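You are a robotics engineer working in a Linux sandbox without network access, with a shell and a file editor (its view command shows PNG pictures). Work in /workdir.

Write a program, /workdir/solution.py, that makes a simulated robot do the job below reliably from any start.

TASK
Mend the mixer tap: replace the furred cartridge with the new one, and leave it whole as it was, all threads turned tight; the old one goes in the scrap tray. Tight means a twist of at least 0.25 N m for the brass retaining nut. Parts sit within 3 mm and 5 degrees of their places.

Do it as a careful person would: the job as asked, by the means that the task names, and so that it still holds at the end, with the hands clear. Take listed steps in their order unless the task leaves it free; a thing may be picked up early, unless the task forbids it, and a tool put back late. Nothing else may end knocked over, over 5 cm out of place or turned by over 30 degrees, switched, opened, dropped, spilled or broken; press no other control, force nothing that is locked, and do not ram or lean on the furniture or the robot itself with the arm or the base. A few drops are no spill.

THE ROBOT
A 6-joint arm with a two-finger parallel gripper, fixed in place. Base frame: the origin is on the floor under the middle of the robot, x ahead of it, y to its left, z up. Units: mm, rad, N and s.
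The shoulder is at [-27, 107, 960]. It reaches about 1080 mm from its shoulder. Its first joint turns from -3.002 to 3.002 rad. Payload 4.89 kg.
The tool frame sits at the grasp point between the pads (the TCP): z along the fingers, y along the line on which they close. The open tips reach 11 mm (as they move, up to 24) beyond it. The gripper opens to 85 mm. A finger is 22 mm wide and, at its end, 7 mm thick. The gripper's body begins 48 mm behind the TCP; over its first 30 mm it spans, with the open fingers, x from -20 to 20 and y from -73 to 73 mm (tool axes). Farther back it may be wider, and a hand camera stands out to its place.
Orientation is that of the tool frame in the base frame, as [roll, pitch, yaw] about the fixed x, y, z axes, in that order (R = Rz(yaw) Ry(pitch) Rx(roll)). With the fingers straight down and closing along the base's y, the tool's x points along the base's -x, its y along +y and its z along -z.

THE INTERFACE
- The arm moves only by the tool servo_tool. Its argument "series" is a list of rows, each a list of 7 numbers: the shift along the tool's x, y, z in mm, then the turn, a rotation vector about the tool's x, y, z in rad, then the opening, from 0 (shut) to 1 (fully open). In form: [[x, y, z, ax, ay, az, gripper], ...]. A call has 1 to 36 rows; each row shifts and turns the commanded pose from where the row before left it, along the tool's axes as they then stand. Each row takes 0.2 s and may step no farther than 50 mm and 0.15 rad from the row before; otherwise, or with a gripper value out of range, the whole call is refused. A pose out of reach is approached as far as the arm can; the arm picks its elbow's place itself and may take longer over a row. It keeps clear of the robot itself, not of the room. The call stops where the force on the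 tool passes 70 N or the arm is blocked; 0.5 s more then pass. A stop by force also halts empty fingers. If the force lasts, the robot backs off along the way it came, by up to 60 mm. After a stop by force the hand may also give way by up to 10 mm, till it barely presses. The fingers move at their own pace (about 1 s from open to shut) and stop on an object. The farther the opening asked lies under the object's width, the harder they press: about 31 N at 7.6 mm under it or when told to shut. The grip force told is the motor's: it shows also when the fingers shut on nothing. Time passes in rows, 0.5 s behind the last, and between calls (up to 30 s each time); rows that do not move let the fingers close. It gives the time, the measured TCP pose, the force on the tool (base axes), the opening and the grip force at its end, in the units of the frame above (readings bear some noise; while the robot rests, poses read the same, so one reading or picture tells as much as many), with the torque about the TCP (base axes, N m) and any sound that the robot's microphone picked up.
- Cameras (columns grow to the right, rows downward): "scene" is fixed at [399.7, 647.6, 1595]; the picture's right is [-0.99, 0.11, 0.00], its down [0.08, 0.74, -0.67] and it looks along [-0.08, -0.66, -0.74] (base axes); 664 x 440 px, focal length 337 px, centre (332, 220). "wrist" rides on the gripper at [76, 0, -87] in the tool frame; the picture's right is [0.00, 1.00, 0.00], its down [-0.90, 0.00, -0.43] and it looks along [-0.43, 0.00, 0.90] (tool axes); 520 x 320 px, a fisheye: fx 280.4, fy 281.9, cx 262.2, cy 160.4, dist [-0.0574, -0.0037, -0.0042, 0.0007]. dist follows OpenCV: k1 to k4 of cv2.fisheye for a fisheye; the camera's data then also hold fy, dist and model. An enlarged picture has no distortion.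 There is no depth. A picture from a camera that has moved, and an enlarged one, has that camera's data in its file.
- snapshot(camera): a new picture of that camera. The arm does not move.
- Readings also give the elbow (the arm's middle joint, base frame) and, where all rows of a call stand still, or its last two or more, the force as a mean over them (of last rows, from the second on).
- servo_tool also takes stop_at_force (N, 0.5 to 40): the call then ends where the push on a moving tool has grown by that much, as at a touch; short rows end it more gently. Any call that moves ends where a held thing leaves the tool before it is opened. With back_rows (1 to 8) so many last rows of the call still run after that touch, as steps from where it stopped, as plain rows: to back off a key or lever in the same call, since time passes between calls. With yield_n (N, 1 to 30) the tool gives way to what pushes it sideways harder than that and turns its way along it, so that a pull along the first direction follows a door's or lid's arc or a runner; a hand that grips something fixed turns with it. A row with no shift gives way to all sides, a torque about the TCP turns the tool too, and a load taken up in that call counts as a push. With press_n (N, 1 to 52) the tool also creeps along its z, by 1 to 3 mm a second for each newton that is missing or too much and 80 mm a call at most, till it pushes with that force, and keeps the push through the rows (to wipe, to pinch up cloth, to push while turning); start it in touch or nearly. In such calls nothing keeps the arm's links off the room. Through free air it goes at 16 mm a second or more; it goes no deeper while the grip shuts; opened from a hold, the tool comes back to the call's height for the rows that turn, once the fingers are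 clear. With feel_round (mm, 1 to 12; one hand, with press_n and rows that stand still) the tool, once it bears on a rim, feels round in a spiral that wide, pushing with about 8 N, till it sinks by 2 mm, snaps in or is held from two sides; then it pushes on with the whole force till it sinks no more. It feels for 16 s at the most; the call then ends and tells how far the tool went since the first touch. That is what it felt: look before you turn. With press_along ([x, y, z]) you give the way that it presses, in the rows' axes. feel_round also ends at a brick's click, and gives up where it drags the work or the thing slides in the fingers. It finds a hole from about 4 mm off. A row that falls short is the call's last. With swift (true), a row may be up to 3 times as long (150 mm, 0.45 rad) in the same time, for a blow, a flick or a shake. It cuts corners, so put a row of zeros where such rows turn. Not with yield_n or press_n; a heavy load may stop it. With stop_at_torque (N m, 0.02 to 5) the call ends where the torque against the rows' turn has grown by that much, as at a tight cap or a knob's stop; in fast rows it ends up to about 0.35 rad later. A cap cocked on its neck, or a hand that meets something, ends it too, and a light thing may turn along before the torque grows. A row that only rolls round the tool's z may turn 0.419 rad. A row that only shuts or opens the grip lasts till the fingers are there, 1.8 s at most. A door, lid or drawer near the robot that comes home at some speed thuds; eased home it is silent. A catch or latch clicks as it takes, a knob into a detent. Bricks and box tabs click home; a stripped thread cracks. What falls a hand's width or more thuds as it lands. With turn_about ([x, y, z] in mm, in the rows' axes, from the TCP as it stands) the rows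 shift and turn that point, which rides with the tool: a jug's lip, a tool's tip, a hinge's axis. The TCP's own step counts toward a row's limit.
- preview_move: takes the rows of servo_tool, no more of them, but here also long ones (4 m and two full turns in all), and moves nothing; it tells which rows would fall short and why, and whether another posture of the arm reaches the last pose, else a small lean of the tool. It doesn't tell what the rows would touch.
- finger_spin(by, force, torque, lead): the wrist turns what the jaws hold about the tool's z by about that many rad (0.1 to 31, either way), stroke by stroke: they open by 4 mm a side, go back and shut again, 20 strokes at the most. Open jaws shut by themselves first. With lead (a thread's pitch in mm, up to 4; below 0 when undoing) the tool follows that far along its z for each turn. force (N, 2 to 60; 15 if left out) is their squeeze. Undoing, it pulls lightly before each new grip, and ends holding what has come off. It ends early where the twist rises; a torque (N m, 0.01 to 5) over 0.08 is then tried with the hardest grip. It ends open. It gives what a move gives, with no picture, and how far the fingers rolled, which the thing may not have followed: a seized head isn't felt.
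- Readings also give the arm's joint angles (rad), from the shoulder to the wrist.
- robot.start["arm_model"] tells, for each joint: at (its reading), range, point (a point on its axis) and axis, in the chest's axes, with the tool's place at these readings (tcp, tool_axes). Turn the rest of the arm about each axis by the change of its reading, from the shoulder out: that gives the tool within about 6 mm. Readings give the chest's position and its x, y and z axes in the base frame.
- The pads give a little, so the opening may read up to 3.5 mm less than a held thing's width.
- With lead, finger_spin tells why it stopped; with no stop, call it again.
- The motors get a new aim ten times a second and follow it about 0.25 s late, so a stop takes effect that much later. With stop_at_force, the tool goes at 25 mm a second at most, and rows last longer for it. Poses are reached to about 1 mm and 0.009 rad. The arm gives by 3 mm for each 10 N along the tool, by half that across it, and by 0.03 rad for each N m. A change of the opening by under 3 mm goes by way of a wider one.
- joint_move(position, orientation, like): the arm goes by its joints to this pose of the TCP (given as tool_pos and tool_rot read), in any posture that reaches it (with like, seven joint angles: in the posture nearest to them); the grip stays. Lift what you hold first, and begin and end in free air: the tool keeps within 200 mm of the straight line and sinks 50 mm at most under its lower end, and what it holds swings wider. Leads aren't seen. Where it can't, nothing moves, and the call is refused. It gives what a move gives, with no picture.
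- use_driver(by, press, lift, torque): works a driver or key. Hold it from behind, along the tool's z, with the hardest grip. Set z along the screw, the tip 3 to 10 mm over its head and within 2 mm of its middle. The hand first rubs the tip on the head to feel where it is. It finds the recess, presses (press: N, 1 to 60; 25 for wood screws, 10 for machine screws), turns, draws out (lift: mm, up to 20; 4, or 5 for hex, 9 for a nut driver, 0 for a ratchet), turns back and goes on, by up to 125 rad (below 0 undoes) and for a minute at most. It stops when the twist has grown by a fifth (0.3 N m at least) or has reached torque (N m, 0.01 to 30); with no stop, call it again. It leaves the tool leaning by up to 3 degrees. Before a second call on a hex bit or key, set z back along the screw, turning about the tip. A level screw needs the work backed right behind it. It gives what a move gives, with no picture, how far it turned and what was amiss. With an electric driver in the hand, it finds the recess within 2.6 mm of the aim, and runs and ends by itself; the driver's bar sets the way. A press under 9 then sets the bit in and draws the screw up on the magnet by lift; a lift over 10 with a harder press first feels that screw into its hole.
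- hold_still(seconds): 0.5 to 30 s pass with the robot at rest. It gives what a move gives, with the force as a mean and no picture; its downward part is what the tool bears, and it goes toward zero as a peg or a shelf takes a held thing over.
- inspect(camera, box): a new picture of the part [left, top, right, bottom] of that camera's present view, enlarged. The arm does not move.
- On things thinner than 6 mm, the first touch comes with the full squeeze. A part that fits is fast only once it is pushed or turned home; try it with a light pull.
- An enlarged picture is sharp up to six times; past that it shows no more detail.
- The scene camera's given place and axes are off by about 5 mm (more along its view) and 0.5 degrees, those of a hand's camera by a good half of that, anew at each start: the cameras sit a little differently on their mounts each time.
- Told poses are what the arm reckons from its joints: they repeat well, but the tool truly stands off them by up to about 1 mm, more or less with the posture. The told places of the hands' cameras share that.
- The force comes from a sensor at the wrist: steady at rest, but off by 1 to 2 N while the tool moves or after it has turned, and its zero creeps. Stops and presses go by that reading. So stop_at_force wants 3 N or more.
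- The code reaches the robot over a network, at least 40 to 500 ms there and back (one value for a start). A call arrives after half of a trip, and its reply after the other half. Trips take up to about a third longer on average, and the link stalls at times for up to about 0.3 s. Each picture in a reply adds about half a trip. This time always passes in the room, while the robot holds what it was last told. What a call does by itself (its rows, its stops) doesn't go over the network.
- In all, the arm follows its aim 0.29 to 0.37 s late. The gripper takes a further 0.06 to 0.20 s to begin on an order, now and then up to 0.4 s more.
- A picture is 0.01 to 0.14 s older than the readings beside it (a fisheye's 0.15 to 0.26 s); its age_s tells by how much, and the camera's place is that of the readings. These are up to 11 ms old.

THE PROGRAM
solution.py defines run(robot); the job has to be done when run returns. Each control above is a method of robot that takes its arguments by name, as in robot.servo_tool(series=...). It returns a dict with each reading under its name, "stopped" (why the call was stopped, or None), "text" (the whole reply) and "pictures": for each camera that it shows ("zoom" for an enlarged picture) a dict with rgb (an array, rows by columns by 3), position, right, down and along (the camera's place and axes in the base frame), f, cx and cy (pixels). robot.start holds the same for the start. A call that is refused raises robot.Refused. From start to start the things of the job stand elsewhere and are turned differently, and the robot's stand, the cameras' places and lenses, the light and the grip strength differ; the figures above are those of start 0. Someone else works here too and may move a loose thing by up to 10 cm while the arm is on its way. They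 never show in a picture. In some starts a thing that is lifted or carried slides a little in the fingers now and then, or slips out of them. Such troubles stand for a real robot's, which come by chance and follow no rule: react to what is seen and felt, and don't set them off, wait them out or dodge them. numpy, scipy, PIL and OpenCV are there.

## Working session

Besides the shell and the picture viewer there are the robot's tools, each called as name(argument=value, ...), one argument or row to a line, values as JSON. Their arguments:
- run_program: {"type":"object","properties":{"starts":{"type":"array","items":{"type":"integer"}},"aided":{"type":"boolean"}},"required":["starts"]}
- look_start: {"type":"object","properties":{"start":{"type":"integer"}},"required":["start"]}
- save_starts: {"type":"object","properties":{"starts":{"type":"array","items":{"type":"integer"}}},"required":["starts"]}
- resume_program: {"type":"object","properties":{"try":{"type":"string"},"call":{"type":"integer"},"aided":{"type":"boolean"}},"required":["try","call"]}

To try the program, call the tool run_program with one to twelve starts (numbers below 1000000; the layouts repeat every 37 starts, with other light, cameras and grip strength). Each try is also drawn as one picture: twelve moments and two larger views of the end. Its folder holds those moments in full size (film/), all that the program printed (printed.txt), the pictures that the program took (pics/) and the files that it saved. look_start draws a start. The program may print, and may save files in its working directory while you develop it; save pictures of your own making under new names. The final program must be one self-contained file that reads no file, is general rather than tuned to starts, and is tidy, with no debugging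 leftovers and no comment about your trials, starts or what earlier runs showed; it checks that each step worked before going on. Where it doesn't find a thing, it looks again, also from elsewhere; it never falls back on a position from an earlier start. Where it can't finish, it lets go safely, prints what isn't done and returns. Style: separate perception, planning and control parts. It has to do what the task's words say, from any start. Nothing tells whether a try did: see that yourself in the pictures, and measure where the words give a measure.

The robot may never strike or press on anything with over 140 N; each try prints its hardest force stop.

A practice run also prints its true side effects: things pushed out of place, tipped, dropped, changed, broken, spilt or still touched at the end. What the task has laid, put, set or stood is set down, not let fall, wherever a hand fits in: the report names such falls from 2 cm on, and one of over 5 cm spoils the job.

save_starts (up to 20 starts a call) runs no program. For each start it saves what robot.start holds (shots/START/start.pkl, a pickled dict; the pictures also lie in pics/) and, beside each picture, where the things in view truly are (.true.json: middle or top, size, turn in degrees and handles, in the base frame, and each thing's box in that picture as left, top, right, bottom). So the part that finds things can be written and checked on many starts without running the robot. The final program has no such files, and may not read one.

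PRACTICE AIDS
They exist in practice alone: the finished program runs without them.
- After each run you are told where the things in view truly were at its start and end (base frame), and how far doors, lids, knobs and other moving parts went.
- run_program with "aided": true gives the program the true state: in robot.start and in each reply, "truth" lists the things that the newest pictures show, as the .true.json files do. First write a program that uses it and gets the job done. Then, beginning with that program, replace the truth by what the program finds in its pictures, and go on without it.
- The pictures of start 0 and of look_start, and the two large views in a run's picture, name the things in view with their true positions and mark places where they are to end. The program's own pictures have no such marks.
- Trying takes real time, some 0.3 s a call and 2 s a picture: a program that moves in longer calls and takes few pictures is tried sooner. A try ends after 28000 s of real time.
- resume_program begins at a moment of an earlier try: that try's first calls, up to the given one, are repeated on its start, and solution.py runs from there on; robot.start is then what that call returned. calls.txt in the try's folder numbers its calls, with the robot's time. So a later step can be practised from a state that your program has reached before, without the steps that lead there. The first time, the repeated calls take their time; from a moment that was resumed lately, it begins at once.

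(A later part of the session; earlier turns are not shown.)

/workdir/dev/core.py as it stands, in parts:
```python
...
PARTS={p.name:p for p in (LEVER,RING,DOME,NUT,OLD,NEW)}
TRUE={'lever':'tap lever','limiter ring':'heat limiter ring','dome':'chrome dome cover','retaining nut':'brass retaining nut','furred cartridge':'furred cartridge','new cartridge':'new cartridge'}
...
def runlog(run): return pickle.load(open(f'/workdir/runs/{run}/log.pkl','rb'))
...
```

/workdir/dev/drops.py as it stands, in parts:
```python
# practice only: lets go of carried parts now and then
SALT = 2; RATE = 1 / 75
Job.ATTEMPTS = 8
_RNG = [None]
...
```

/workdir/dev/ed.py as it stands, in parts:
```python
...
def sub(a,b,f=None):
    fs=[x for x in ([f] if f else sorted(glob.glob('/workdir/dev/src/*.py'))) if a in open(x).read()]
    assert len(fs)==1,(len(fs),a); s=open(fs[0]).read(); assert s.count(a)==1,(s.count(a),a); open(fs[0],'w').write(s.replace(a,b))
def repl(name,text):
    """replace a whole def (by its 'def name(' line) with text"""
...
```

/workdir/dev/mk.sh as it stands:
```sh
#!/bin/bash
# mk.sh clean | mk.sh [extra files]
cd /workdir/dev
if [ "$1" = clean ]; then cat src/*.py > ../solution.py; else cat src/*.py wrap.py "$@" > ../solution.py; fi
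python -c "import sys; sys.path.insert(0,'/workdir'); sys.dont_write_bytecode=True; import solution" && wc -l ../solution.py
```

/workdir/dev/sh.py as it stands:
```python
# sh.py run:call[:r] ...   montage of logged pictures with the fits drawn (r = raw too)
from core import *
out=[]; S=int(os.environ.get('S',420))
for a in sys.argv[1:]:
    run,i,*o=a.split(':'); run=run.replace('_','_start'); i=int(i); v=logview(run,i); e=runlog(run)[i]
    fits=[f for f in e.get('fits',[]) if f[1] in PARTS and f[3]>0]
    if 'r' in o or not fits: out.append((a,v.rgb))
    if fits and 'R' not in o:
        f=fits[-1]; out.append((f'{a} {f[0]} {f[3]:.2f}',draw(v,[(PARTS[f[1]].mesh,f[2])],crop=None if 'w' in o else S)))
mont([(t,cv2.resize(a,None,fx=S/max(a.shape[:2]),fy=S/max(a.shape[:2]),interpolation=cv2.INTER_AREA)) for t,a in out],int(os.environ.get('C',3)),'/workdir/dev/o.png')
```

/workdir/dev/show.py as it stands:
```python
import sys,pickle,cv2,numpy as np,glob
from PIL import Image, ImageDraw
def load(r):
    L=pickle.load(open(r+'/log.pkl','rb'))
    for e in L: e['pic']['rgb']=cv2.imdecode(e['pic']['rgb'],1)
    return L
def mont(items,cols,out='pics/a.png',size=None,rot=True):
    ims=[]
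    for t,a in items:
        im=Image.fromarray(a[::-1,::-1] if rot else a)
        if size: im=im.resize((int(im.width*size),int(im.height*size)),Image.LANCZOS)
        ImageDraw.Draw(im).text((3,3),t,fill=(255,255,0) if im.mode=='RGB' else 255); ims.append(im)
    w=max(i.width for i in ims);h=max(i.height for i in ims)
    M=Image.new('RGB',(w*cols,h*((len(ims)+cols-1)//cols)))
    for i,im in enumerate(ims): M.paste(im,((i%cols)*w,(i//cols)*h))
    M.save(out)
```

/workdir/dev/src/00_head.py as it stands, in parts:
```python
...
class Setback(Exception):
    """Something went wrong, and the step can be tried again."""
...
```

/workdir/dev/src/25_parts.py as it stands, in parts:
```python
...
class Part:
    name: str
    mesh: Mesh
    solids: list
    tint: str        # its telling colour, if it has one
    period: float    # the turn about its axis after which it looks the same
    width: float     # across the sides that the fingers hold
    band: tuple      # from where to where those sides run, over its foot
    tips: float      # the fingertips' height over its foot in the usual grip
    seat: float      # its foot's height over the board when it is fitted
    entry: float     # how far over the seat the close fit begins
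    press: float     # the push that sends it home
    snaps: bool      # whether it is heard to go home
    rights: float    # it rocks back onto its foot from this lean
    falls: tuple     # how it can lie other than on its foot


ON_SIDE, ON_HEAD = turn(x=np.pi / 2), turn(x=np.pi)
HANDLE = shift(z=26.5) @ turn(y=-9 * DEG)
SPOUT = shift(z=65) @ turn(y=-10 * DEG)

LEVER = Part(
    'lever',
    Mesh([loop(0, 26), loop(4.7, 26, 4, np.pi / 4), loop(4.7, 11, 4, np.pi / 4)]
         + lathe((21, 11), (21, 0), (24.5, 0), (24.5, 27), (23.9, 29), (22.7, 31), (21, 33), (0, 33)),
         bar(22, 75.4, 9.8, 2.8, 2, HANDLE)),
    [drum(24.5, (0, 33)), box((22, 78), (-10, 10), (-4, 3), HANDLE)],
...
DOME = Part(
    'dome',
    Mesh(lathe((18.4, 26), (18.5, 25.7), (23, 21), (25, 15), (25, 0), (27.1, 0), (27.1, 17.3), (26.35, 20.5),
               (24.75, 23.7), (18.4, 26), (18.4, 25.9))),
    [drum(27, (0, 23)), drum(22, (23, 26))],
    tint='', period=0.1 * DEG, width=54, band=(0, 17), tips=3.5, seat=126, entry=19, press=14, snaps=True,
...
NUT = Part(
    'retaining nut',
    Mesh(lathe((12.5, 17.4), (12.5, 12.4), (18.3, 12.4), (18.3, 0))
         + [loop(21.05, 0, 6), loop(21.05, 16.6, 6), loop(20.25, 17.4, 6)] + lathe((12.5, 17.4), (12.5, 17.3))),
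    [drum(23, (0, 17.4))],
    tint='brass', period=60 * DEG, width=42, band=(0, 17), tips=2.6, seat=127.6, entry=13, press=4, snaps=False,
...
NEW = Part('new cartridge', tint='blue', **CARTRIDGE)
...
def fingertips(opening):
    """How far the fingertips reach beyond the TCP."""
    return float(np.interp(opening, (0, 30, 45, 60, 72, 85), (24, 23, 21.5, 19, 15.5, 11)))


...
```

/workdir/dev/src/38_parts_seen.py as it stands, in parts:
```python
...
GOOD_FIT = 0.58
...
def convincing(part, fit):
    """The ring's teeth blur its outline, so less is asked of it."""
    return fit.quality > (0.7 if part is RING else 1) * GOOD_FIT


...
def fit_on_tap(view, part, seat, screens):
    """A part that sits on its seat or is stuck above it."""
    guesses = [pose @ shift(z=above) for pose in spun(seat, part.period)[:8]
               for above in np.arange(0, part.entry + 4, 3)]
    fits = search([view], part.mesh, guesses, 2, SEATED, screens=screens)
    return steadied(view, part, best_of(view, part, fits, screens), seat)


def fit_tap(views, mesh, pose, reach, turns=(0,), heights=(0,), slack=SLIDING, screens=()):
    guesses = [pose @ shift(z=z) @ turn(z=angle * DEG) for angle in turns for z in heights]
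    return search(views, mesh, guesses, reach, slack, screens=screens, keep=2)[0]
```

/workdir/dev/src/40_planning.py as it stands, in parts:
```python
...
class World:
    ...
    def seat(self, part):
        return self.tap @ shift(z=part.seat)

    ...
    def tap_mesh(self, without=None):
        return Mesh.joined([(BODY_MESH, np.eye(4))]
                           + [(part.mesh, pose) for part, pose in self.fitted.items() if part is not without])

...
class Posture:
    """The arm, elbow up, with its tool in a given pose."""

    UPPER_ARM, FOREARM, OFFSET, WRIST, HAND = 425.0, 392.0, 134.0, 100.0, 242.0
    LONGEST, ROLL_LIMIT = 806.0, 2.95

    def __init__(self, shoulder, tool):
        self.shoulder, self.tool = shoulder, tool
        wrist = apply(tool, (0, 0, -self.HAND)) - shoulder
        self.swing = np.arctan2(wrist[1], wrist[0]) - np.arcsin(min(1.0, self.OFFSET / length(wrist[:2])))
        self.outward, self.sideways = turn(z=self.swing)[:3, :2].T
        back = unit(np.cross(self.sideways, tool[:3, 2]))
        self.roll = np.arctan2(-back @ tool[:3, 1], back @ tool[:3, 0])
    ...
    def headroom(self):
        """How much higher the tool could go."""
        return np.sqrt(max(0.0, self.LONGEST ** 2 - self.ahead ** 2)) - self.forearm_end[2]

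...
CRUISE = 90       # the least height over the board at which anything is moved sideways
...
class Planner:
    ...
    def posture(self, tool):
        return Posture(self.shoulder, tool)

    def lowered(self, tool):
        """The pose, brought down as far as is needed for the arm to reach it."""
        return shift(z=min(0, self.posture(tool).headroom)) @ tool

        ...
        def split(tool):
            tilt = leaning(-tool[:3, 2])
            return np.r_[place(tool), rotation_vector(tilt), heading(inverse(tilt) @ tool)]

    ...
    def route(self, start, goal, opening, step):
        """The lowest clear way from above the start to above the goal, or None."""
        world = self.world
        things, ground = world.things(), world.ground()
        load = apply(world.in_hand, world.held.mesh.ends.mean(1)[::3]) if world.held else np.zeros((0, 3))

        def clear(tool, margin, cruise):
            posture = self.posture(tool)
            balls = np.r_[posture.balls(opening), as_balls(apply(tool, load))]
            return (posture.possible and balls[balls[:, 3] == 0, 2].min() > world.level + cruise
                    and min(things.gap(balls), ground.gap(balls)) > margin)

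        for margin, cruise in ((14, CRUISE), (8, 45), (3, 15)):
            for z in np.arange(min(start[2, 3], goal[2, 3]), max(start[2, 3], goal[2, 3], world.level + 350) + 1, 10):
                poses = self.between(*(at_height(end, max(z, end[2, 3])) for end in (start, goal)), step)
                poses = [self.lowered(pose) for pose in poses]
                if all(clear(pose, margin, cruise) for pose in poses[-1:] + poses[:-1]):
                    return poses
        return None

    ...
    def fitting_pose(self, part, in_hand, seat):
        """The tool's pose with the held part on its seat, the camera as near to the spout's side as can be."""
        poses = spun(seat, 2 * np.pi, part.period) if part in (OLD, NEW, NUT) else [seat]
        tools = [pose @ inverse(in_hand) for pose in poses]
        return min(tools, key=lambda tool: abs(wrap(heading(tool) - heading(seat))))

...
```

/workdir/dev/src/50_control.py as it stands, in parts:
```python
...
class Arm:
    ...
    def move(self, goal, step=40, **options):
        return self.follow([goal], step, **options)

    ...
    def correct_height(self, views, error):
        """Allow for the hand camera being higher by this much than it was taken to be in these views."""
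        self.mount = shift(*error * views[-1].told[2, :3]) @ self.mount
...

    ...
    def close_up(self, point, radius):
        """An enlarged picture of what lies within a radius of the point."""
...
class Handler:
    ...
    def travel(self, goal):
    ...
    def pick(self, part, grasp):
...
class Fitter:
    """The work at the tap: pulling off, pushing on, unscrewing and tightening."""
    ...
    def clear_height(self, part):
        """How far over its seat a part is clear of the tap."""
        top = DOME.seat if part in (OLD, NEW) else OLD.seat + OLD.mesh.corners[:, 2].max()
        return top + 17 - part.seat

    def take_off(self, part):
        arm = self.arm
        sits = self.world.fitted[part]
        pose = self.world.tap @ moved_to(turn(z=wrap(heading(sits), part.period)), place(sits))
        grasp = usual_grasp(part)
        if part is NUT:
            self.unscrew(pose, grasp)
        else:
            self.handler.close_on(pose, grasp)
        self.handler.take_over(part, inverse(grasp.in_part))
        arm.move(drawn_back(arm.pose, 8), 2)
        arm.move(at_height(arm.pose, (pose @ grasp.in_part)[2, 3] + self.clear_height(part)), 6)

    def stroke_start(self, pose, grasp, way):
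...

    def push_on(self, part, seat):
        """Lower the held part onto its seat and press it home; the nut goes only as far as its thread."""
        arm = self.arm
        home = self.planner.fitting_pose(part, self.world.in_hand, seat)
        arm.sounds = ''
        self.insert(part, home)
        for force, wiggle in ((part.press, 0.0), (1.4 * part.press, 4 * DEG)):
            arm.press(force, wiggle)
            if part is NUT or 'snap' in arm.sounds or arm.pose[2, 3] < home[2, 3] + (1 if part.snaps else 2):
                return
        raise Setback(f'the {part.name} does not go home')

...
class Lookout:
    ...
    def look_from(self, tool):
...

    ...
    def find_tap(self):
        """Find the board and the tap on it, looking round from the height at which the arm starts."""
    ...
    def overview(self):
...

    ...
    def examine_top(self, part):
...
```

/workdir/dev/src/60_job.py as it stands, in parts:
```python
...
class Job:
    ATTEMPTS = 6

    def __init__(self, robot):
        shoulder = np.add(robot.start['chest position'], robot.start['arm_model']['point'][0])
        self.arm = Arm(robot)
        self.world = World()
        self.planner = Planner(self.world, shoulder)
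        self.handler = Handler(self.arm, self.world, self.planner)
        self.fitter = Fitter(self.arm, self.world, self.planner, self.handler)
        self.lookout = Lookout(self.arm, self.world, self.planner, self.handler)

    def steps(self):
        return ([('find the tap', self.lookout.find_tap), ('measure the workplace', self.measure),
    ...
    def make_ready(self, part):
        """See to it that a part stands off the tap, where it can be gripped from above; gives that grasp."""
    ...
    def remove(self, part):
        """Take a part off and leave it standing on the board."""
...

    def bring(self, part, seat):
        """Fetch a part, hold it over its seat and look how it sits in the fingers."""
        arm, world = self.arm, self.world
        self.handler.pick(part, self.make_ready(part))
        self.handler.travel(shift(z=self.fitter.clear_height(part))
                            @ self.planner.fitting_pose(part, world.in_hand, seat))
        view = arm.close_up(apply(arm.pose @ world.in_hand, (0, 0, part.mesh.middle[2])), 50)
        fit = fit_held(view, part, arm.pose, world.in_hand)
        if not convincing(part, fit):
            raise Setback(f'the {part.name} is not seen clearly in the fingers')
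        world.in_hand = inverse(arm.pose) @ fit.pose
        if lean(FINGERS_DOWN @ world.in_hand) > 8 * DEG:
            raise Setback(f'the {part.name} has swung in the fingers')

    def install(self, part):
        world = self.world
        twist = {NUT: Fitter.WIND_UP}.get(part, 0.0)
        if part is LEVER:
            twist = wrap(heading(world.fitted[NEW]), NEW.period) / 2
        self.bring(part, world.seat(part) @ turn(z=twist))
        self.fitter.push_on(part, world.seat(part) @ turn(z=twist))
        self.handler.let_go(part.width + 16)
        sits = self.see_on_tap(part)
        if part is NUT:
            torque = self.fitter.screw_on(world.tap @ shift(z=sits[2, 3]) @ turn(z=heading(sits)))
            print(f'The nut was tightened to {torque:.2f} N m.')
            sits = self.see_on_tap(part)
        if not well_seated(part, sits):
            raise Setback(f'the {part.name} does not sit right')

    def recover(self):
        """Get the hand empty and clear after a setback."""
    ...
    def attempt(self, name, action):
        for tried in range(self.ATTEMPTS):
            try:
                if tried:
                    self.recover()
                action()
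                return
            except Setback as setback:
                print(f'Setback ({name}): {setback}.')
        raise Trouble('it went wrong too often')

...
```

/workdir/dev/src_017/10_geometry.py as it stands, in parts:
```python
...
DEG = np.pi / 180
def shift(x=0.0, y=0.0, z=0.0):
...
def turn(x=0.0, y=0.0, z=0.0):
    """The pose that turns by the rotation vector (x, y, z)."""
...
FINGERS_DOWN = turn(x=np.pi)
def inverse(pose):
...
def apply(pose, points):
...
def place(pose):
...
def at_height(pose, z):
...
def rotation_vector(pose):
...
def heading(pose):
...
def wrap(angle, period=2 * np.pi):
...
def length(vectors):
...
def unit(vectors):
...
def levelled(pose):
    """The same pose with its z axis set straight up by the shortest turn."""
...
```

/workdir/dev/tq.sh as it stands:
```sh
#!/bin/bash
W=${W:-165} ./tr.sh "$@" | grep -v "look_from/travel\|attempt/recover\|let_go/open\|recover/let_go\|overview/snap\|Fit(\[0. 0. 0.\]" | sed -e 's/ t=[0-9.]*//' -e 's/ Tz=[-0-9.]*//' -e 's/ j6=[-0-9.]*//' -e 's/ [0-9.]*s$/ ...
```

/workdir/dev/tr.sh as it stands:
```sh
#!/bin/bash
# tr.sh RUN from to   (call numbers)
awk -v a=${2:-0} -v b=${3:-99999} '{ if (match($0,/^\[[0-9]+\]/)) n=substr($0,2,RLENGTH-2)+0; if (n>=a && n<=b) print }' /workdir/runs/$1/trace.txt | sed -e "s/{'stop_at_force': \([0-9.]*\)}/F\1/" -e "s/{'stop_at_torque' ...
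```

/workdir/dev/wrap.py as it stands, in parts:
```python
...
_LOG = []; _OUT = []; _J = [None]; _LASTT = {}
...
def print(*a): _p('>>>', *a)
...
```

```bash
cd /workdir/dev; W=130 ./tr.sh 019_start7 198 250 | sed -e 's/ t=[0-9.]*//' ; echo; ./tq.sh 019_start5 386 425 | grep -v "look$\|travel" | cut -c1-135
```

```text
[198] check_tap/close_up inspect
 TRUE brass retaining nut [819.0 -357.0 890.0] -121.0 0 [881.0 898.0]
 * fit_tap -> Fit([ 821. -356.9 748.4] b[-2.7 -1.6 0.1] h0.3 l0.2 q=0.77/0.76 seen=1012) 0.2s
 * fit_on_tap retaining nut -> Fit([ 820.5 -357.3 880.2] b[ -2.6 -1. 131.9] h14.0 l0.3 q=0.90/0.87 seen=412) 0.6s
 * check_tap retaining nut -> [ 0.1 0.1 131.9] r[-0.2 -0.2 13.6] 0.8s
[199] close_on/travel n18 p=[820.9 -356.9 959.8] F=[-2.4 6.0 -1.4] Tz=-0.13 w=58.3 j6=-2.152 
[200] close_on/feel n11 F5 p=[820.8 -357.3 905.6] F=[0.0 0.0 0.0] Tz=-0.01 w=58.3 j6=-2.15 
[201] close_on/settle n2 p=[820.8 -357.1 904.6] F=[0.2 0.0 0.2] Tz=-0.01 w=58.3 j6=-2.15 
[202] close_on/grip n1 p=[819.4 -356.9 905.2] F=[-4.9 1.2 1.0] Tz=-0.01 w=41.9 j6=-2.15 
[203] screw_on/advance n3 p=[819.5 -357.0 905.2] F=[-7.3 3.1 4.0] Tz=-0.01 w=41.9 j6=-2.15 
[204] turn_nut/roll n15 T0.3 p=[819.5 -356.8 904.7] F=[-5.3 -2.5 4.2] Tz=0.18 w=41.9 j6=-0.068 
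[205] turn_nut/roll n15 T0.3 p=[819.8 -356.9 904.2] F=[-3.3 -1.3 3.9] Tz=0.14 w=41.9 j6=2.03 
[206] wind_back/open n1 p=[819.8 -356.8 904.2] F=[1.6 -4.5 1.4] Tz=0.1 w=58.3 j6=2.03 
[207] wind_back/roll n13 p=[821.1 -357.3 903.2] F=[-2.7 5.4 -1.6] Tz=-0.14 w=58.3 j6=-2.15 
[208] wind_back/settle n2 p=[821.1 -357.3 904.1] F=[-2.7 5.8 -1.5] Tz=-0.14 w=58.3 j6=-2.149 
[209] wind_back/settle n2 p=[821.1 -357.3 904.0] F=[-2.7 5.7 -1.6] Tz=-0.14 w=58.3 j6=-2.149 
[210] wind_back/grip n1 p=[819.8 -357.4 904.4] F=[-6.2 6.4 -0.9] Tz=-0.14 w=41.9 j6=-2.157 
[211] screw_on/advance n3 p=[819.8 -357.4 904.4] F=[-5.2 5.9 0.2] Tz=-0.14 w=41.9 j6=-2.157 
[212] turn_nut/roll n15 T0.3 p=[819.7 -357.1 903.9] F=[-1.8 -5.6 4.2] Tz=0.19 w=41.9 j6=-0.061 
[213] turn_nut/roll n15 T0.3 p=[820.3 -356.9 903.3] F=[1.2 -3.7 1.1] Tz=0.12 w=41.9 j6=2.032 
[214] wind_back/open n1 p=[820.3 -357.0 903.3] F=[1.9 -4.2 1.3] Tz=0.1 w=58.3 j6=2.03 
[215] wind_back/roll n13 p=[820.3 -357.4 902.2] F=[-2.8 6.1 -1.7] Tz=-0.14 w=58.3 j6=-2.152 
[216] wind_back/grip n1 p=[820.1 -357.4 902.4] F=[-3.8 6.0 -1.6] Tz=-0.14 w=41.9 j6=-2.15 
[217] screw_on/advance n3 p=[820.1 -357.4 902.4] F=[-6.5 6.1 0.0] Tz=-0.13 w=41.9 j6=-2.15 
[218] turn_nut/roll n15 T0.3 p=[820.0 -357.0 901.9] F=[-0.9 -6.0 4.2] Tz=0.17 w=41.9 j6=-0.054 
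[219] turn_nut/roll n15 T0.3 p=[820.5 -357.0 901.2] F=[0.7 -3.3 4.0] Tz=0.13 w=41.9 j6=2.047 
[220] wind_back/open n1 p=[820.4 -357.1 900.7] F=[1.5 -4.2 1.5] Tz=0.1 w=58.3 j6=2.037 
[221] wind_back/roll n13 p=[820.6 -357.0 901.9] F=[-2.8 6.3 -1.8] Tz=-0.14 w=58.3 j6=-2.147 
[222] wind_back/settle n2 p=[820.8 -358.2 901.7] F=[-2.7 6.1 -1.6] Tz=-0.13 w=58.3 j6=-2.155 
[223] wind_back/settle n2 p=[820.9 -357.0 901.8] F=[-2.4 6.2 -1.6] Tz=-0.13 w=58.3 j6=-2.154 
[224] wind_back/settle n2 p=[821.0 -356.9 901.7] F=[-2.7 5.8 -1.6] Tz=-0.13 w=58.3 j6=-2.152 
[225] wind_back/grip n1 p=[820.7 -357.0 901.8] F=[-4.3 5.7 -1.2] Tz=-0.12 w=41.9 j6=-2.152 
[226] screw_on/advance n3 p=[820.7 -357.0 901.8] F=[-2.9 5.8 0.9] Tz=-0.13 w=41.9 j6=-2.152 
[227] turn_nut/roll n15 T0.3 p=[820.6 -357.2 901.3] F=[3.7 -7.0 4.9] Tz=0.16 w=41.9 j6=-0.058 
[228] turn_nut/roll n15 T0.3 p=[820.4 -356.9 900.8] F=[0.7 -3.9 1.0] Tz=0.15 w=41.9 j6=2.035 
[229] wind_back/open n1 p=[820.7 -356.9 900.7] F=[2.0 -4.1 1.1] Tz=0.1 w=58.3 j6=2.037 
[230] wind_back/roll n13 p=[820.7 -356.9 900.5] F=[-2.9 5.9 -1.9] Tz=-0.14 w=58.3 j6=-2.152 
[231] wind_back/grip n1 p=[820.5 -356.9 900.6] F=[-3.4 5.5 -1.6] Tz=-0.12 w=41.9 j6=-2.154 
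[232] screw_on/advance n3 p=[820.5 -357.0 900.6] F=[-2.2 6.3 1.1] Tz=-0.12 w=41.9 j6=-2.154 
[233] turn_nut/roll n13 T0.3 p=[820.3 -357.0 900.2] F=[2.4 -4.8 3.9] Tz=0.14 w=41.9 j6=-0.497 
[234] turn_nut/roll n35 T0.18 p=[820.3 -356.9 900.1] F=[0.3 -2.9 1.7] Tz=-0.14 w=41.9 j6=0.047 stopped in row 19: the torq
[235] tighten/open n1 p=[820.3 -356.8 900.0] F=[0.5 -1.7 0.4] Tz=0.04 w=58.3 j6=0.042 
[236] tighten/roll n2 p=[820.3 -356.8 900.0] F=[0.7 -1.6 0.6] Tz=0.05 w=58.3 j6=0.005 
[237] tighten/settle n2 p=[820.3 -356.8 900.0] F=[0.6 -1.4 0.7] Tz=0.04 w=58.3 j6=0.007 
[238] tighten/settle n2 p=[820.4 -357.8 899.8] F=[0.4 -0.9 0.1] Tz=0.04 w=58.3 j6=0.005 
[239] tighten/settle n2 p=[820.5 -357.8 899.9] F=[0.5 -1.0 0.2] Tz=0.04 w=58.3 j6=0.005 
[240] tighten/grip n1 p=[821.5 -357.8 901.4] F=[0.2 -1.6 1.5] Tz=-0.02 w=41.9 j6=0.009 
[241] tighten/roll n2 p=[821.5 -357.8 901.4] F=[-0.3 -3.7 2.9] Tz=0.07 w=41.9 j6=0.023 
[242] tighten/roll n2 p=[821.4 -357.8 901.4] F=[0.2 -3.2 3.4] Tz=0.16 w=41.9 j6=0.047 
[243] tighten/roll n2 p=[821.4 -357.9 901.3] F=[0.5 -2.8 3.1] Tz=0.23 w=41.9 j6=0.073 
[244] tighten/roll n2 p=[821.4 -357.9 901.3] F=[1.5 -2.6 2.7] Tz=0.3 w=41.9 j6=0.094 
[245] tighten/roll n2 p=[821.4 -357.9 901.3] F=[1.7 -0.7 3.2] Tz=0.4 w=41.9 j6=0.12 
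[246] tighten/roll n2 p=[821.4 -357.9 901.3] F=[1.6 -3.1 3.1] Tz=0.38 w=41.9 j6=0.14 
[247] tighten/roll n2 p=[821.4 -357.9 901.2] F=[1.1 -5.4 4.0] Tz=0.38 w=41.9 j6=0.166 
[248] tighten/roll n2 p=[821.3 -357.9 901.2] F=[3.0 -4.8 2.8] Tz=0.61 w=41.9 j6=0.187 
>>> The nut was tightened to 0.57 N m.
[249] look_from/travel n4 p=[820.1 -357.5 983.0] F=[0.8 -1.8 0.2] Tz=0.05 w=85.1 j6=0.197 
[250] check_tap/close_up inspect
 TRUE new cartridge [824.0 -362.0 887.0] 44.0 0 [847.0 927.0]
 TRUE brass retaining nut [824.0 -361.0 885.0] -135.0 0 [877.0 894.0]
 TRUE chrome dome cover [906.0 -147.0 762.0] -135.0 0 [749.0 775.0]
 TRUE tap lever [859.0 -213.0 770.0] -135.0 0 [749.0 790.0]
 TRUE mixer tap body [807.0 -345.0 812.0] -135.0 0 [749.0 875.0]
 TRUE tap repair work board [800.0 -339.0 744.0] -135.0 0 [740.0 749.0]
 * fit_tap -> Fit([ 826.3 -360.7 747.9] b[-9.1 -2.7 -0.4] h0.1 l0.2 q=0.72/0.65 seen=1030) 0.2s
 * fit_on_tap retaining nut -> Fit([ 825.8 -361. 875.8] b[ -8.9 -2.1 127.5] h0.0 l0.5 q=0.90/0.87 seen=362) 0.4s
 * check_tap retaining nut -> [ 0.2 0.1 127.5] r[-0.2 -0.4 -0.1] 0.7s
>>> Done: fit the retaining nut.

 * fit_standing lever -> Fit([766.2 494. 749. ] b[ 64. -119.4 0.2] h0.9 l0.1 q=0.72/0.71 seen=528)
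 * examine lever -> [766.3 494. 748.8] b[ 63.9 -119.4 0. ] h0.9 l0.1
 * fitting_grasp lever -> Grasp([ 0. 0. 23.3] z[0.0 -0.0 -1.0] y[0.0 -1.0 0.0] 65)
[390] close_on/feel n11 F5 p=[765.9 494.1 773.8] F=[0.2 0.0 0.4] w=65.3 
[391] close_on/settle n2 p=[766.8 493.8 772.0] F=[0.0 -0.1 -0.2] w=65.3 
[392] close_on/grip n1 p=[766.7 493.9 772.2] F=[0.4 0.4 0.2] w=48.6 
[393] bring/pick n5 p=[766.5 493.8 796.3] F=[0.0 -0.4 -0.7] w=49.6 
[396] bring/close_up inspect
 TRUE new cartridge [844.0 348.0 887.0] 78.0 0 [847.0 927.0]
 TRUE heat limiter ring [843.0 348.0 906.0] -103.0 0 [901.0 912.0]
 TRUE brass retaining nut [844.0 347.0 885.0] -101.0 0 [877.0 894.0]
 TRUE chrome dome cover [844.0 347.0 888.0] 153.0 0 [875.0 901.0]
 TRUE tap lever [813.0 382.0 940.0] -103.0 1 [919.0 961.0]
 TRUE mixer tap body [820.0 352.0 812.0] -102.0 0 [749.0 875.0]
 * fit_held lever -> Fit([831.6 376.5 927.9] b[ -1.5 -2. 179.1] h-17.2 l9.7 q=0.63/0.55 seen=455)
>>> Setback (fit the lever): the lever has swung in the fingers.
[398] recover/rise n3 p=[831.2 374.1 1012.0] F=[0.1 0.5 -1.4] w=48.6 
[401] set_down/feel n10 F5 p=[752.5 504.8 800.1] F=[-0.4 0.2 0.4] w=48.6 STOP10
[402] put_down/set_down n3 p=[752.5 503.7 837.2] F=[-0.2 -0.2 -1.7] w=48.6 
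[406] set_down/feel n9 F5 p=[841.5 259.0 799.4] F=[0.0 0.2 -0.7] w=48.6 STOP9
[408] set_down/let_go n4 p=[836.4 250.5 853.8] F=[-0.1 0.2 -0.3] w=64.6 
 TRUE heat limiter ring [843.0 347.0 906.0] -103.0 0 [901.0 912.0]
 TRUE tap lever [857.0 275.0 770.0] 137.0 0 [749.0 790.0]
 * fit_standing lever -> Fit([839. 255. 748.9] b[ -9. 119.5 0.1] h-133.2 l0.0 q=0.70/0.68 seen=575)
 * examine lever -> [839. 255. 748.8] b[ -9. 119.6 0. ] h-133.2 l0.0
 * fitting_grasp lever -> Grasp([-0. 0. 23.3] z[0.0 -0.0 -1.0] y[0.26 -0.97 0.0] 65)
[415] close_on/feel n11 F5 p=[839.2 255.0 773.0] F=[-0.1 0.1 0.5] w=64.6 
[416] close_on/settle n2 p=[839.1 255.1 772.0] F=[-0.3 -0.1 0.6] w=64.6 
[417] close_on/grip n1 p=[839.2 255.0 772.2] F=[0.3 -0.6 1.1] w=48.6 
[418] bring/pick n5 p=[839.1 254.9 796.4] F=[0.2 0.0 -1.2] w=48.6 
[421] bring/close_up inspect
 TRUE tap lever [803.0 374.0 964.0] -90.0 0 [943.0 985.0]
 * fit_held lever -> Fit([829.6 374. 943. ] b[ 0.6 0.6 194.2] h0.1 l0.0 q=0.86/0.86 seen=417)
[422] insert/feel n6 F5 p=[830.8 375.5 948.3] F=[-0.4 0.5 0.2] w=48.6 STOP6
>>> Setback (fit the lever): the lever met something over the tap.
[424] recover/rise n3 p=[830.9 374.7 992.4] F=[0.2 0.1 -1.2] w=48.6 
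```

```bash
cd /workdir/dev; W=130 ./tr.sh 019_start5 392 395; S=420 C=3 python sh.py 019_5:396:r 019_5:421:R; python - <<'E'
# slides seen in all held fits
import glob,re
from core import *
for d in sorted(glob.glob('/workdir/runs/01[6-9]*')):
    run=d.split('/')[-1]; L=runlog(run)
    for i,e in enumerate(L):
        for f in e.get('fits',[]):
            if f[0]=='fit_held':
                st=e['state']; part=PARTS[f[1]]; exp=st['pose']@st['in_hand']
                t=[t for t in e['reply']['truth'] if t['name']==TRUE[f[1]]]
                if t:
                    dd=inverse(st['pose'])[:3,:3]@(t[0]['centre']-apply(exp,part.mesh.middle)); 
                    if length(dd)>2.6 or t[0]['tilt']%180>2: print(run,i,f[1],dd.round(1),t[0]['tilt'],round(f[3],2))
E
```

```text
[392] close_on/grip n1 t=790.1 p=[766.7 493.9 772.2] F=[0.4 0.4 0.2] Tz=0.0 w=48.6 j6=0.442 
[393] bring/pick n5 t=791.8 p=[766.5 493.8 796.3] F=[0.0 -0.4 -0.7] Tz=-0.02 w=49.6 j6=0.442 
[394] bring/travel n9 t=794.6 p=[766.8 493.5 955.9] F=[-0.1 0.2 -1.6] Tz=-0.01 w=48.6 j6=0.442 
[395] bring/travel n8 t=796.9 p=[831.8 376.0 967.0] F=[-1.1 6.5 -3.4] Tz=0.03 w=48.6 j6=0.286 
016_start7 332 limiter ring [ 1.1  0.6 -3.9] 0 0.72
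017_start12 196 retaining nut [-0.2 -0.5  3.8] 0 0.86
017_start33 194 retaining nut [-0.7 -0.8  3.7] 1 0.84
017_start33 294 limiter ring [ 0.5 -2.  -3.8] 0 0.57
018_start14 252 retaining nut [ 0.3 -0.3  6.3] 1 0.86
018_start21 199 retaining nut [ 0.3 -0.6  5.2] 1 0.87
018_start27 272 retaining nut [0.7 1.  5.2] 1 0.84
019_start13 237 retaining nut [-0.7  0.4 -2.5] 0 0.88
019_start16 180 new cartridge [ 3.4  0.1 -0. ] 0 0.77
019_start16 299 limiter ring [ 2.8  0.3 -0.7] 0 0.72
019_start16 321 lever [ 3.1  0.7 -1.2] 0 0.84
019_start3 190 new cartridge [-0.2 -0.1  3.5] 0 0.73
019_start35 283 dome [2.3 1.9 0.8] 0 0.81
019_start5 396 lever [-6.7  5.9 24.1] 1 0.63
```

View /workdir/dev/o.png

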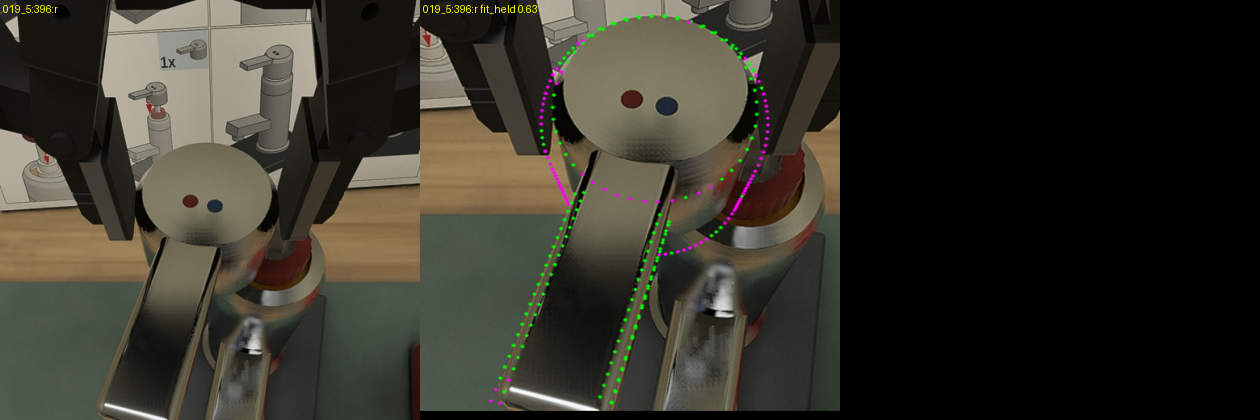

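```bash
cd /workdir/dev; cat > e4.py <<'E'
from ed import *
sub("""    falls: tuple     # how it can lie other than on its foot
""",'''    falls: tuple     # how it can lie other than on its foot

    @property
    def sag(self):
        """The extra clearance that allows for the part sliding down to the fingertips."""
        return max(0.0, self.band[1] - self.tips - 8)
''')
sub("""        load = apply(world.in_hand, world.held.mesh.ends.mean(1)[::3]) if world.held else np.zeros((0, 3))
""","""        load = np.zeros((0, 3))
        if world.held:
            load = apply(world.in_hand, world.held.mesh.ends.mean(1)[::5])
            load = np.r_[load, load + (0, 0, world.held.sag)]
""")
sub("return top + 17 - part.seat","return top + 16 + part.sag - part.seat")
sub("""        arm.move(at_height(arm.pose, (pose @ grasp.in_part)[2, 3] + self.clear_height(part)), 6)
""","""        clear = at_height(arm.pose, (self.world.seat(part) @ grasp.in_part)[2, 3] + self.clear_height(part))
        arm.move(self.planner.lowered(clear), 6)
""")
sub("""        self.handler.travel(shift(z=self.fitter.clear_height(part))
                            @ self.planner.fitting_pose(part, world.in_hand, seat))
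""","""        home = self.planner.fitting_pose(part, world.in_hand, seat)
        self.handler.travel(self.planner.lowered(shift(z=self.fitter.clear_height(part)) @ home))
""")
repl('check_tap','''
    def measure_tap(self, part):
        """Measure where the tap stands, whether or not this part is on it; gives the view that was used."""
        world = self.world
        screens = [(part.mesh, world.seat(part))]
        mesh = world.tap_mesh(without=part)
        for _ in range(2):
            self.look_from(self.planner.lowered(world.tap @ shift(z=235) @ FINGERS_DOWN))
            view = self.arm.close_up(apply(world.tap, (8, 0, 140)), 62)
            fit = fit_tap([view], mesh, world.tap, 8, screens=screens)
            if fit.quality < GOOD_FIT:
                fit = fit_tap([view], mesh, world.tap, 35, range(-24, 25, 3), screens=screens)
            if fit.quality > 0.45 and fit.weakest > 0.35:
                self.arm.correct_height([view], np.clip(world.level - fit.pose[2, 3], -1, 1))
                world.tap = at_height(levelled(fit.pose @ shift(z=DOME.seat)), world.level)
                return view
            fit = fit_tap(self.overview(), mesh, world.tap, 120, range(-40, 41, 4), screens=screens)
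            if fit.quality > 0.35:
                world.tap = levelled(at_height(fit.pose, world.level))
        raise Setback('the tap is not seen clearly')

    def check_tap(self, part):
        """How the part sits on the tap: its pose in the tap's frame, or None."""
        world = self.world
        view = self.measure_tap(part)
        fit = fit_on_tap(view, part, world.seat(part), [(world.tap_mesh(without=part), world.tap)])
        pose = fit.pose if convincing(part, fit) else self.examine_top(part)
        return None if pose is None else inverse(world.tap) @ pose
''')
sub('''    def bring(self, part, seat):
        """Fetch a part, hold it over its seat and look how it sits in the fingers."""
        arm, world = self.arm, self.world
        self.handler.pick(part, self.make_ready(part))
        home = self.planner.fitting_pose(part, world.in_hand, seat)
''','''    def bring(self, part):
        """Fetch a part, hold it over its seat and look how it sits in the fingers."""
        arm, world = self.arm, self.world
        self.handler.pick(part, self.make_ready(part))
        home = self.planner.fitting_pose(part, world.in_hand, self.fitter.target(part))
''')
sub("""        twist = {NUT: Fitter.WIND_UP}.get(part, 0.0)
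        if part is LEVER:
            twist = wrap(heading(world.fitted[NEW]), NEW.period) / 2
        self.bring(part, world.seat(part) @ turn(z=twist))
        self.fitter.push_on(part, world.seat(part) @ turn(z=twist))
""","""        if self.retrying:
            self.remove(part)
            self.lookout.measure_tap(part)
        self.bring(part)
        self.fitter.push_on(part)
""")
sub("    def push_on(self, part, seat):","    def push_on(self, part):")
sub("        home = self.planner.fitting_pose(part, self.world.in_hand, seat)\n        arm.sounds","        home = self.planner.fitting_pose(part, self.world.in_hand, self.target(part))\n        arm.sounds")
sub("""    def take_off(self""",'''    def target(self, part):
        """The pose in which a part is offered to the tap. The lever meets the spindle's play halfway."""
        twist = self.WIND_UP if part is NUT else 0.0
        if part is LEVER:
            twist = wrap(heading(self.world.fitted[NEW]), NEW.period) / 2
        return self.world.seat(part) @ turn(z=twist)

    def take_off(self''')
sub("""        for tried in range(self.ATTEMPTS):
            try:
                if tried:
                    self.recover()
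""","""        for tried in range(self.ATTEMPTS):
            self.retrying = tried > 0
            try:
                if self.retrying:
                    self.recover()
""")
sub("""self.planner, self.handler)

    def steps""","""self.planner, self.handler)
        self.retrying = False

    def steps""")
sub("ATTEMPTS = 6","ATTEMPTS = 8")
E
python e4.py; cat > t1.py <<'E'
from core import *
for xy,h in (((852,-322),135),((830,375),180),((817,-427),135)):
    for d in (0,10,20,30):
        T=shift(*xy,749)@turn(z=h*DEG)@shift(-d,0,235)@FINGERS_DOWN; print(xy,d,Posture(np.array([60,0,960.]),T).headroom.round())
E
python t1.py; sed -i 's/SALT = 2; RATE = 1 \/ 75/SALT = 3; RATE = 1 \/ 45/' drops.py; ./mk.sh drops.py
```

```text
(852, -322) 0 43.0
(852, -322) 10 20.0
(852, -322) 20 -6.0
(852, -322) 30 -36.0
(830, 375) 0 39.0
(830, 375) 10 16.0
(830, 375) 20 -10.0
(830, 375) 30 -39.0
(817, -427) 0 6.0
(817, -427) 10 -23.0
(817, -427) 20 -56.0
(817, -427) 30 -97.0
2168 ../solution.py
```

```bash
cd /workdir/dev; cat > x_reach.py <<'E'


def _main(job):
    job.lookout.find_tap(); arm, w, P = job.arm, job.world, job.planner
    T = w.tap @ shift(z=270) @ FINGERS_DOWN
    Posture.LONGEST = 900
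    arm.move(shift(-40, 20, 0) @ T, 20)
    for d in range(0, 12):
        G = shift(*unit(np.array([757, -427, 0])) * (-12 + 2.5 * d)) @ T
        try: arm.move(G, 5, still=1); m = ''
        except Setback as e: m = str(e)
        print(round(P.posture(G).span, 1), round(P.posture(arm.pose).span, 1), place(inverse(G) @ arm.pose), rotation_vector(inverse(G) @ arm.pose) / DEG, _LOG[-1]['reply']['joint angles'][3], m)
E
./mk.sh x_reach.py
```

```text
2157 ../solution.py
```

run_program(
  starts=[26],
  aided=true,
)

```text
start 26: the program ran to its end; ended at 29 s after 16 calls; force stops 0; side effects: none; picture: runs/020_start26/film.png
truly, at the start (base frame, mm): new cartridge middle [710.0, -313.0, 780.0], turned 120.0 degrees; chrome dome cover middle [817.0, -427.0, 888.0], turned -135.0 degrees; tap lever middle [799.0, -409.0, 923.0], turned -135.0 degrees; scrap tray top [712.0, -525.0, 753.0], turned -78.0 degrees
truly, at the end (base frame, mm): new cartridge middle [710.0, -313.0, 780.0], turned 120.0 degrees; chrome dome cover middle [817.0, -427.0, 888.0], turned -135.0 degrees; tap lever middle [799.0, -409.0, 923.0], turned -135.0 degrees; scrap tray top [712.0, -525.0, 753.0], turned -78.0 degrees; mixer tap body middle [800.0, -411.0, 812.0], turned -135.0 degrees; tap repair work board middle [799.0, -410.0, 744.0], turned -135.0 degrees; scrap tray middle [712.0, -525.0, 764.0], turned -78.0 degrees; mixer tap leaflet middle [1008.0, -620.0, 873.0], turned -149.0 degrees; parcel work board middle [856.0, -466.0, 602.0], turned -135.0 degrees
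805.4 807.2 [-0.8  0.4 -0.6] [ 0.2  0.1 -0.2] 0.312 
807.8 806.4 [-0.2  0.3 -0.7] [-0.1 -0.4 -0.1] 0.319 
810.1 808.8 [-0.1 -0.2 -0.2] [-0.1 -0.3 -0.2] 0.288 
812.4 811.8 [ 0.3 -0.1  0.3] [-0.2 -0.   0.3] 0.229 
814.8 815.1 [-0.4  0.1 -0.5] [-0.2 -0.   0.3] 0.138 
817.1 816.4 [ 0.5 -0.   0.4] [-0.2 -0.   0.3] 0.082 
819.5 816.9 [ 1.7 -1.2  0.3] [ 0.1 -0.2 -0.2] 0.063 
821.8 816.5 [ 4.1 -1.9  0.2] [ 0.1 -0.3 -0.2] 0.063 a pose was out of reach
824.2 817.0 [ 5.1 -1.3  1.4] [ 0.  -0.4 -0.2] 0.019 a pose was out of reach
826.6 816.5 [ 6.8 -1.6  1.7] [-0.  -0.6 -0.1] 0.019 a pose was out of reach
828.9 816.5 [ 9.2 -2.3  1.6] [-0.  -0.6 -0.1] 0.019 a pose was out of reach
831.3 816.7 [10.6 -2.5  1.4] [-0.2 -0.8 -0.2] 0.042 a pose was out of reach
calls 17 cpu 7
```

```bash
cd /workdir/dev; cat > e5.py <<'E'
from ed import *
sub("806.0, 2.95","812.0, 2.95")
sub("""        load = np.zeros((0, 3))
        if world.held:
            load = apply(world.in_hand, world.held.mesh.ends.mean(1)[::5])
            load = np.r_[load, load + (0, 0, world.held.sag)]

        def clear(tool, margin, cruise):
""","""        held = sagging = np.zeros((0, 3))
        if world.held:
            held = apply(world.in_hand, world.held.mesh.ends.mean(1)[::5])
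            sagging = np.r_[held, held + (0, 0, world.held.sag)]

        def clear(tool, load, margin, cruise):
""")
sub("        for margin, cruise in ((14, CRUISE), (8, 45), (3, 15)):\n","        for terms in ((sagging, 14, CRUISE), (sagging, 8, 45), (held, 3, 15)):\n")
sub("clear(pose, margin, cruise) for","clear(pose, *terms) for")
E
python e5.py; ./mk.sh drops.py
```

```text
2168 ../solution.py
```

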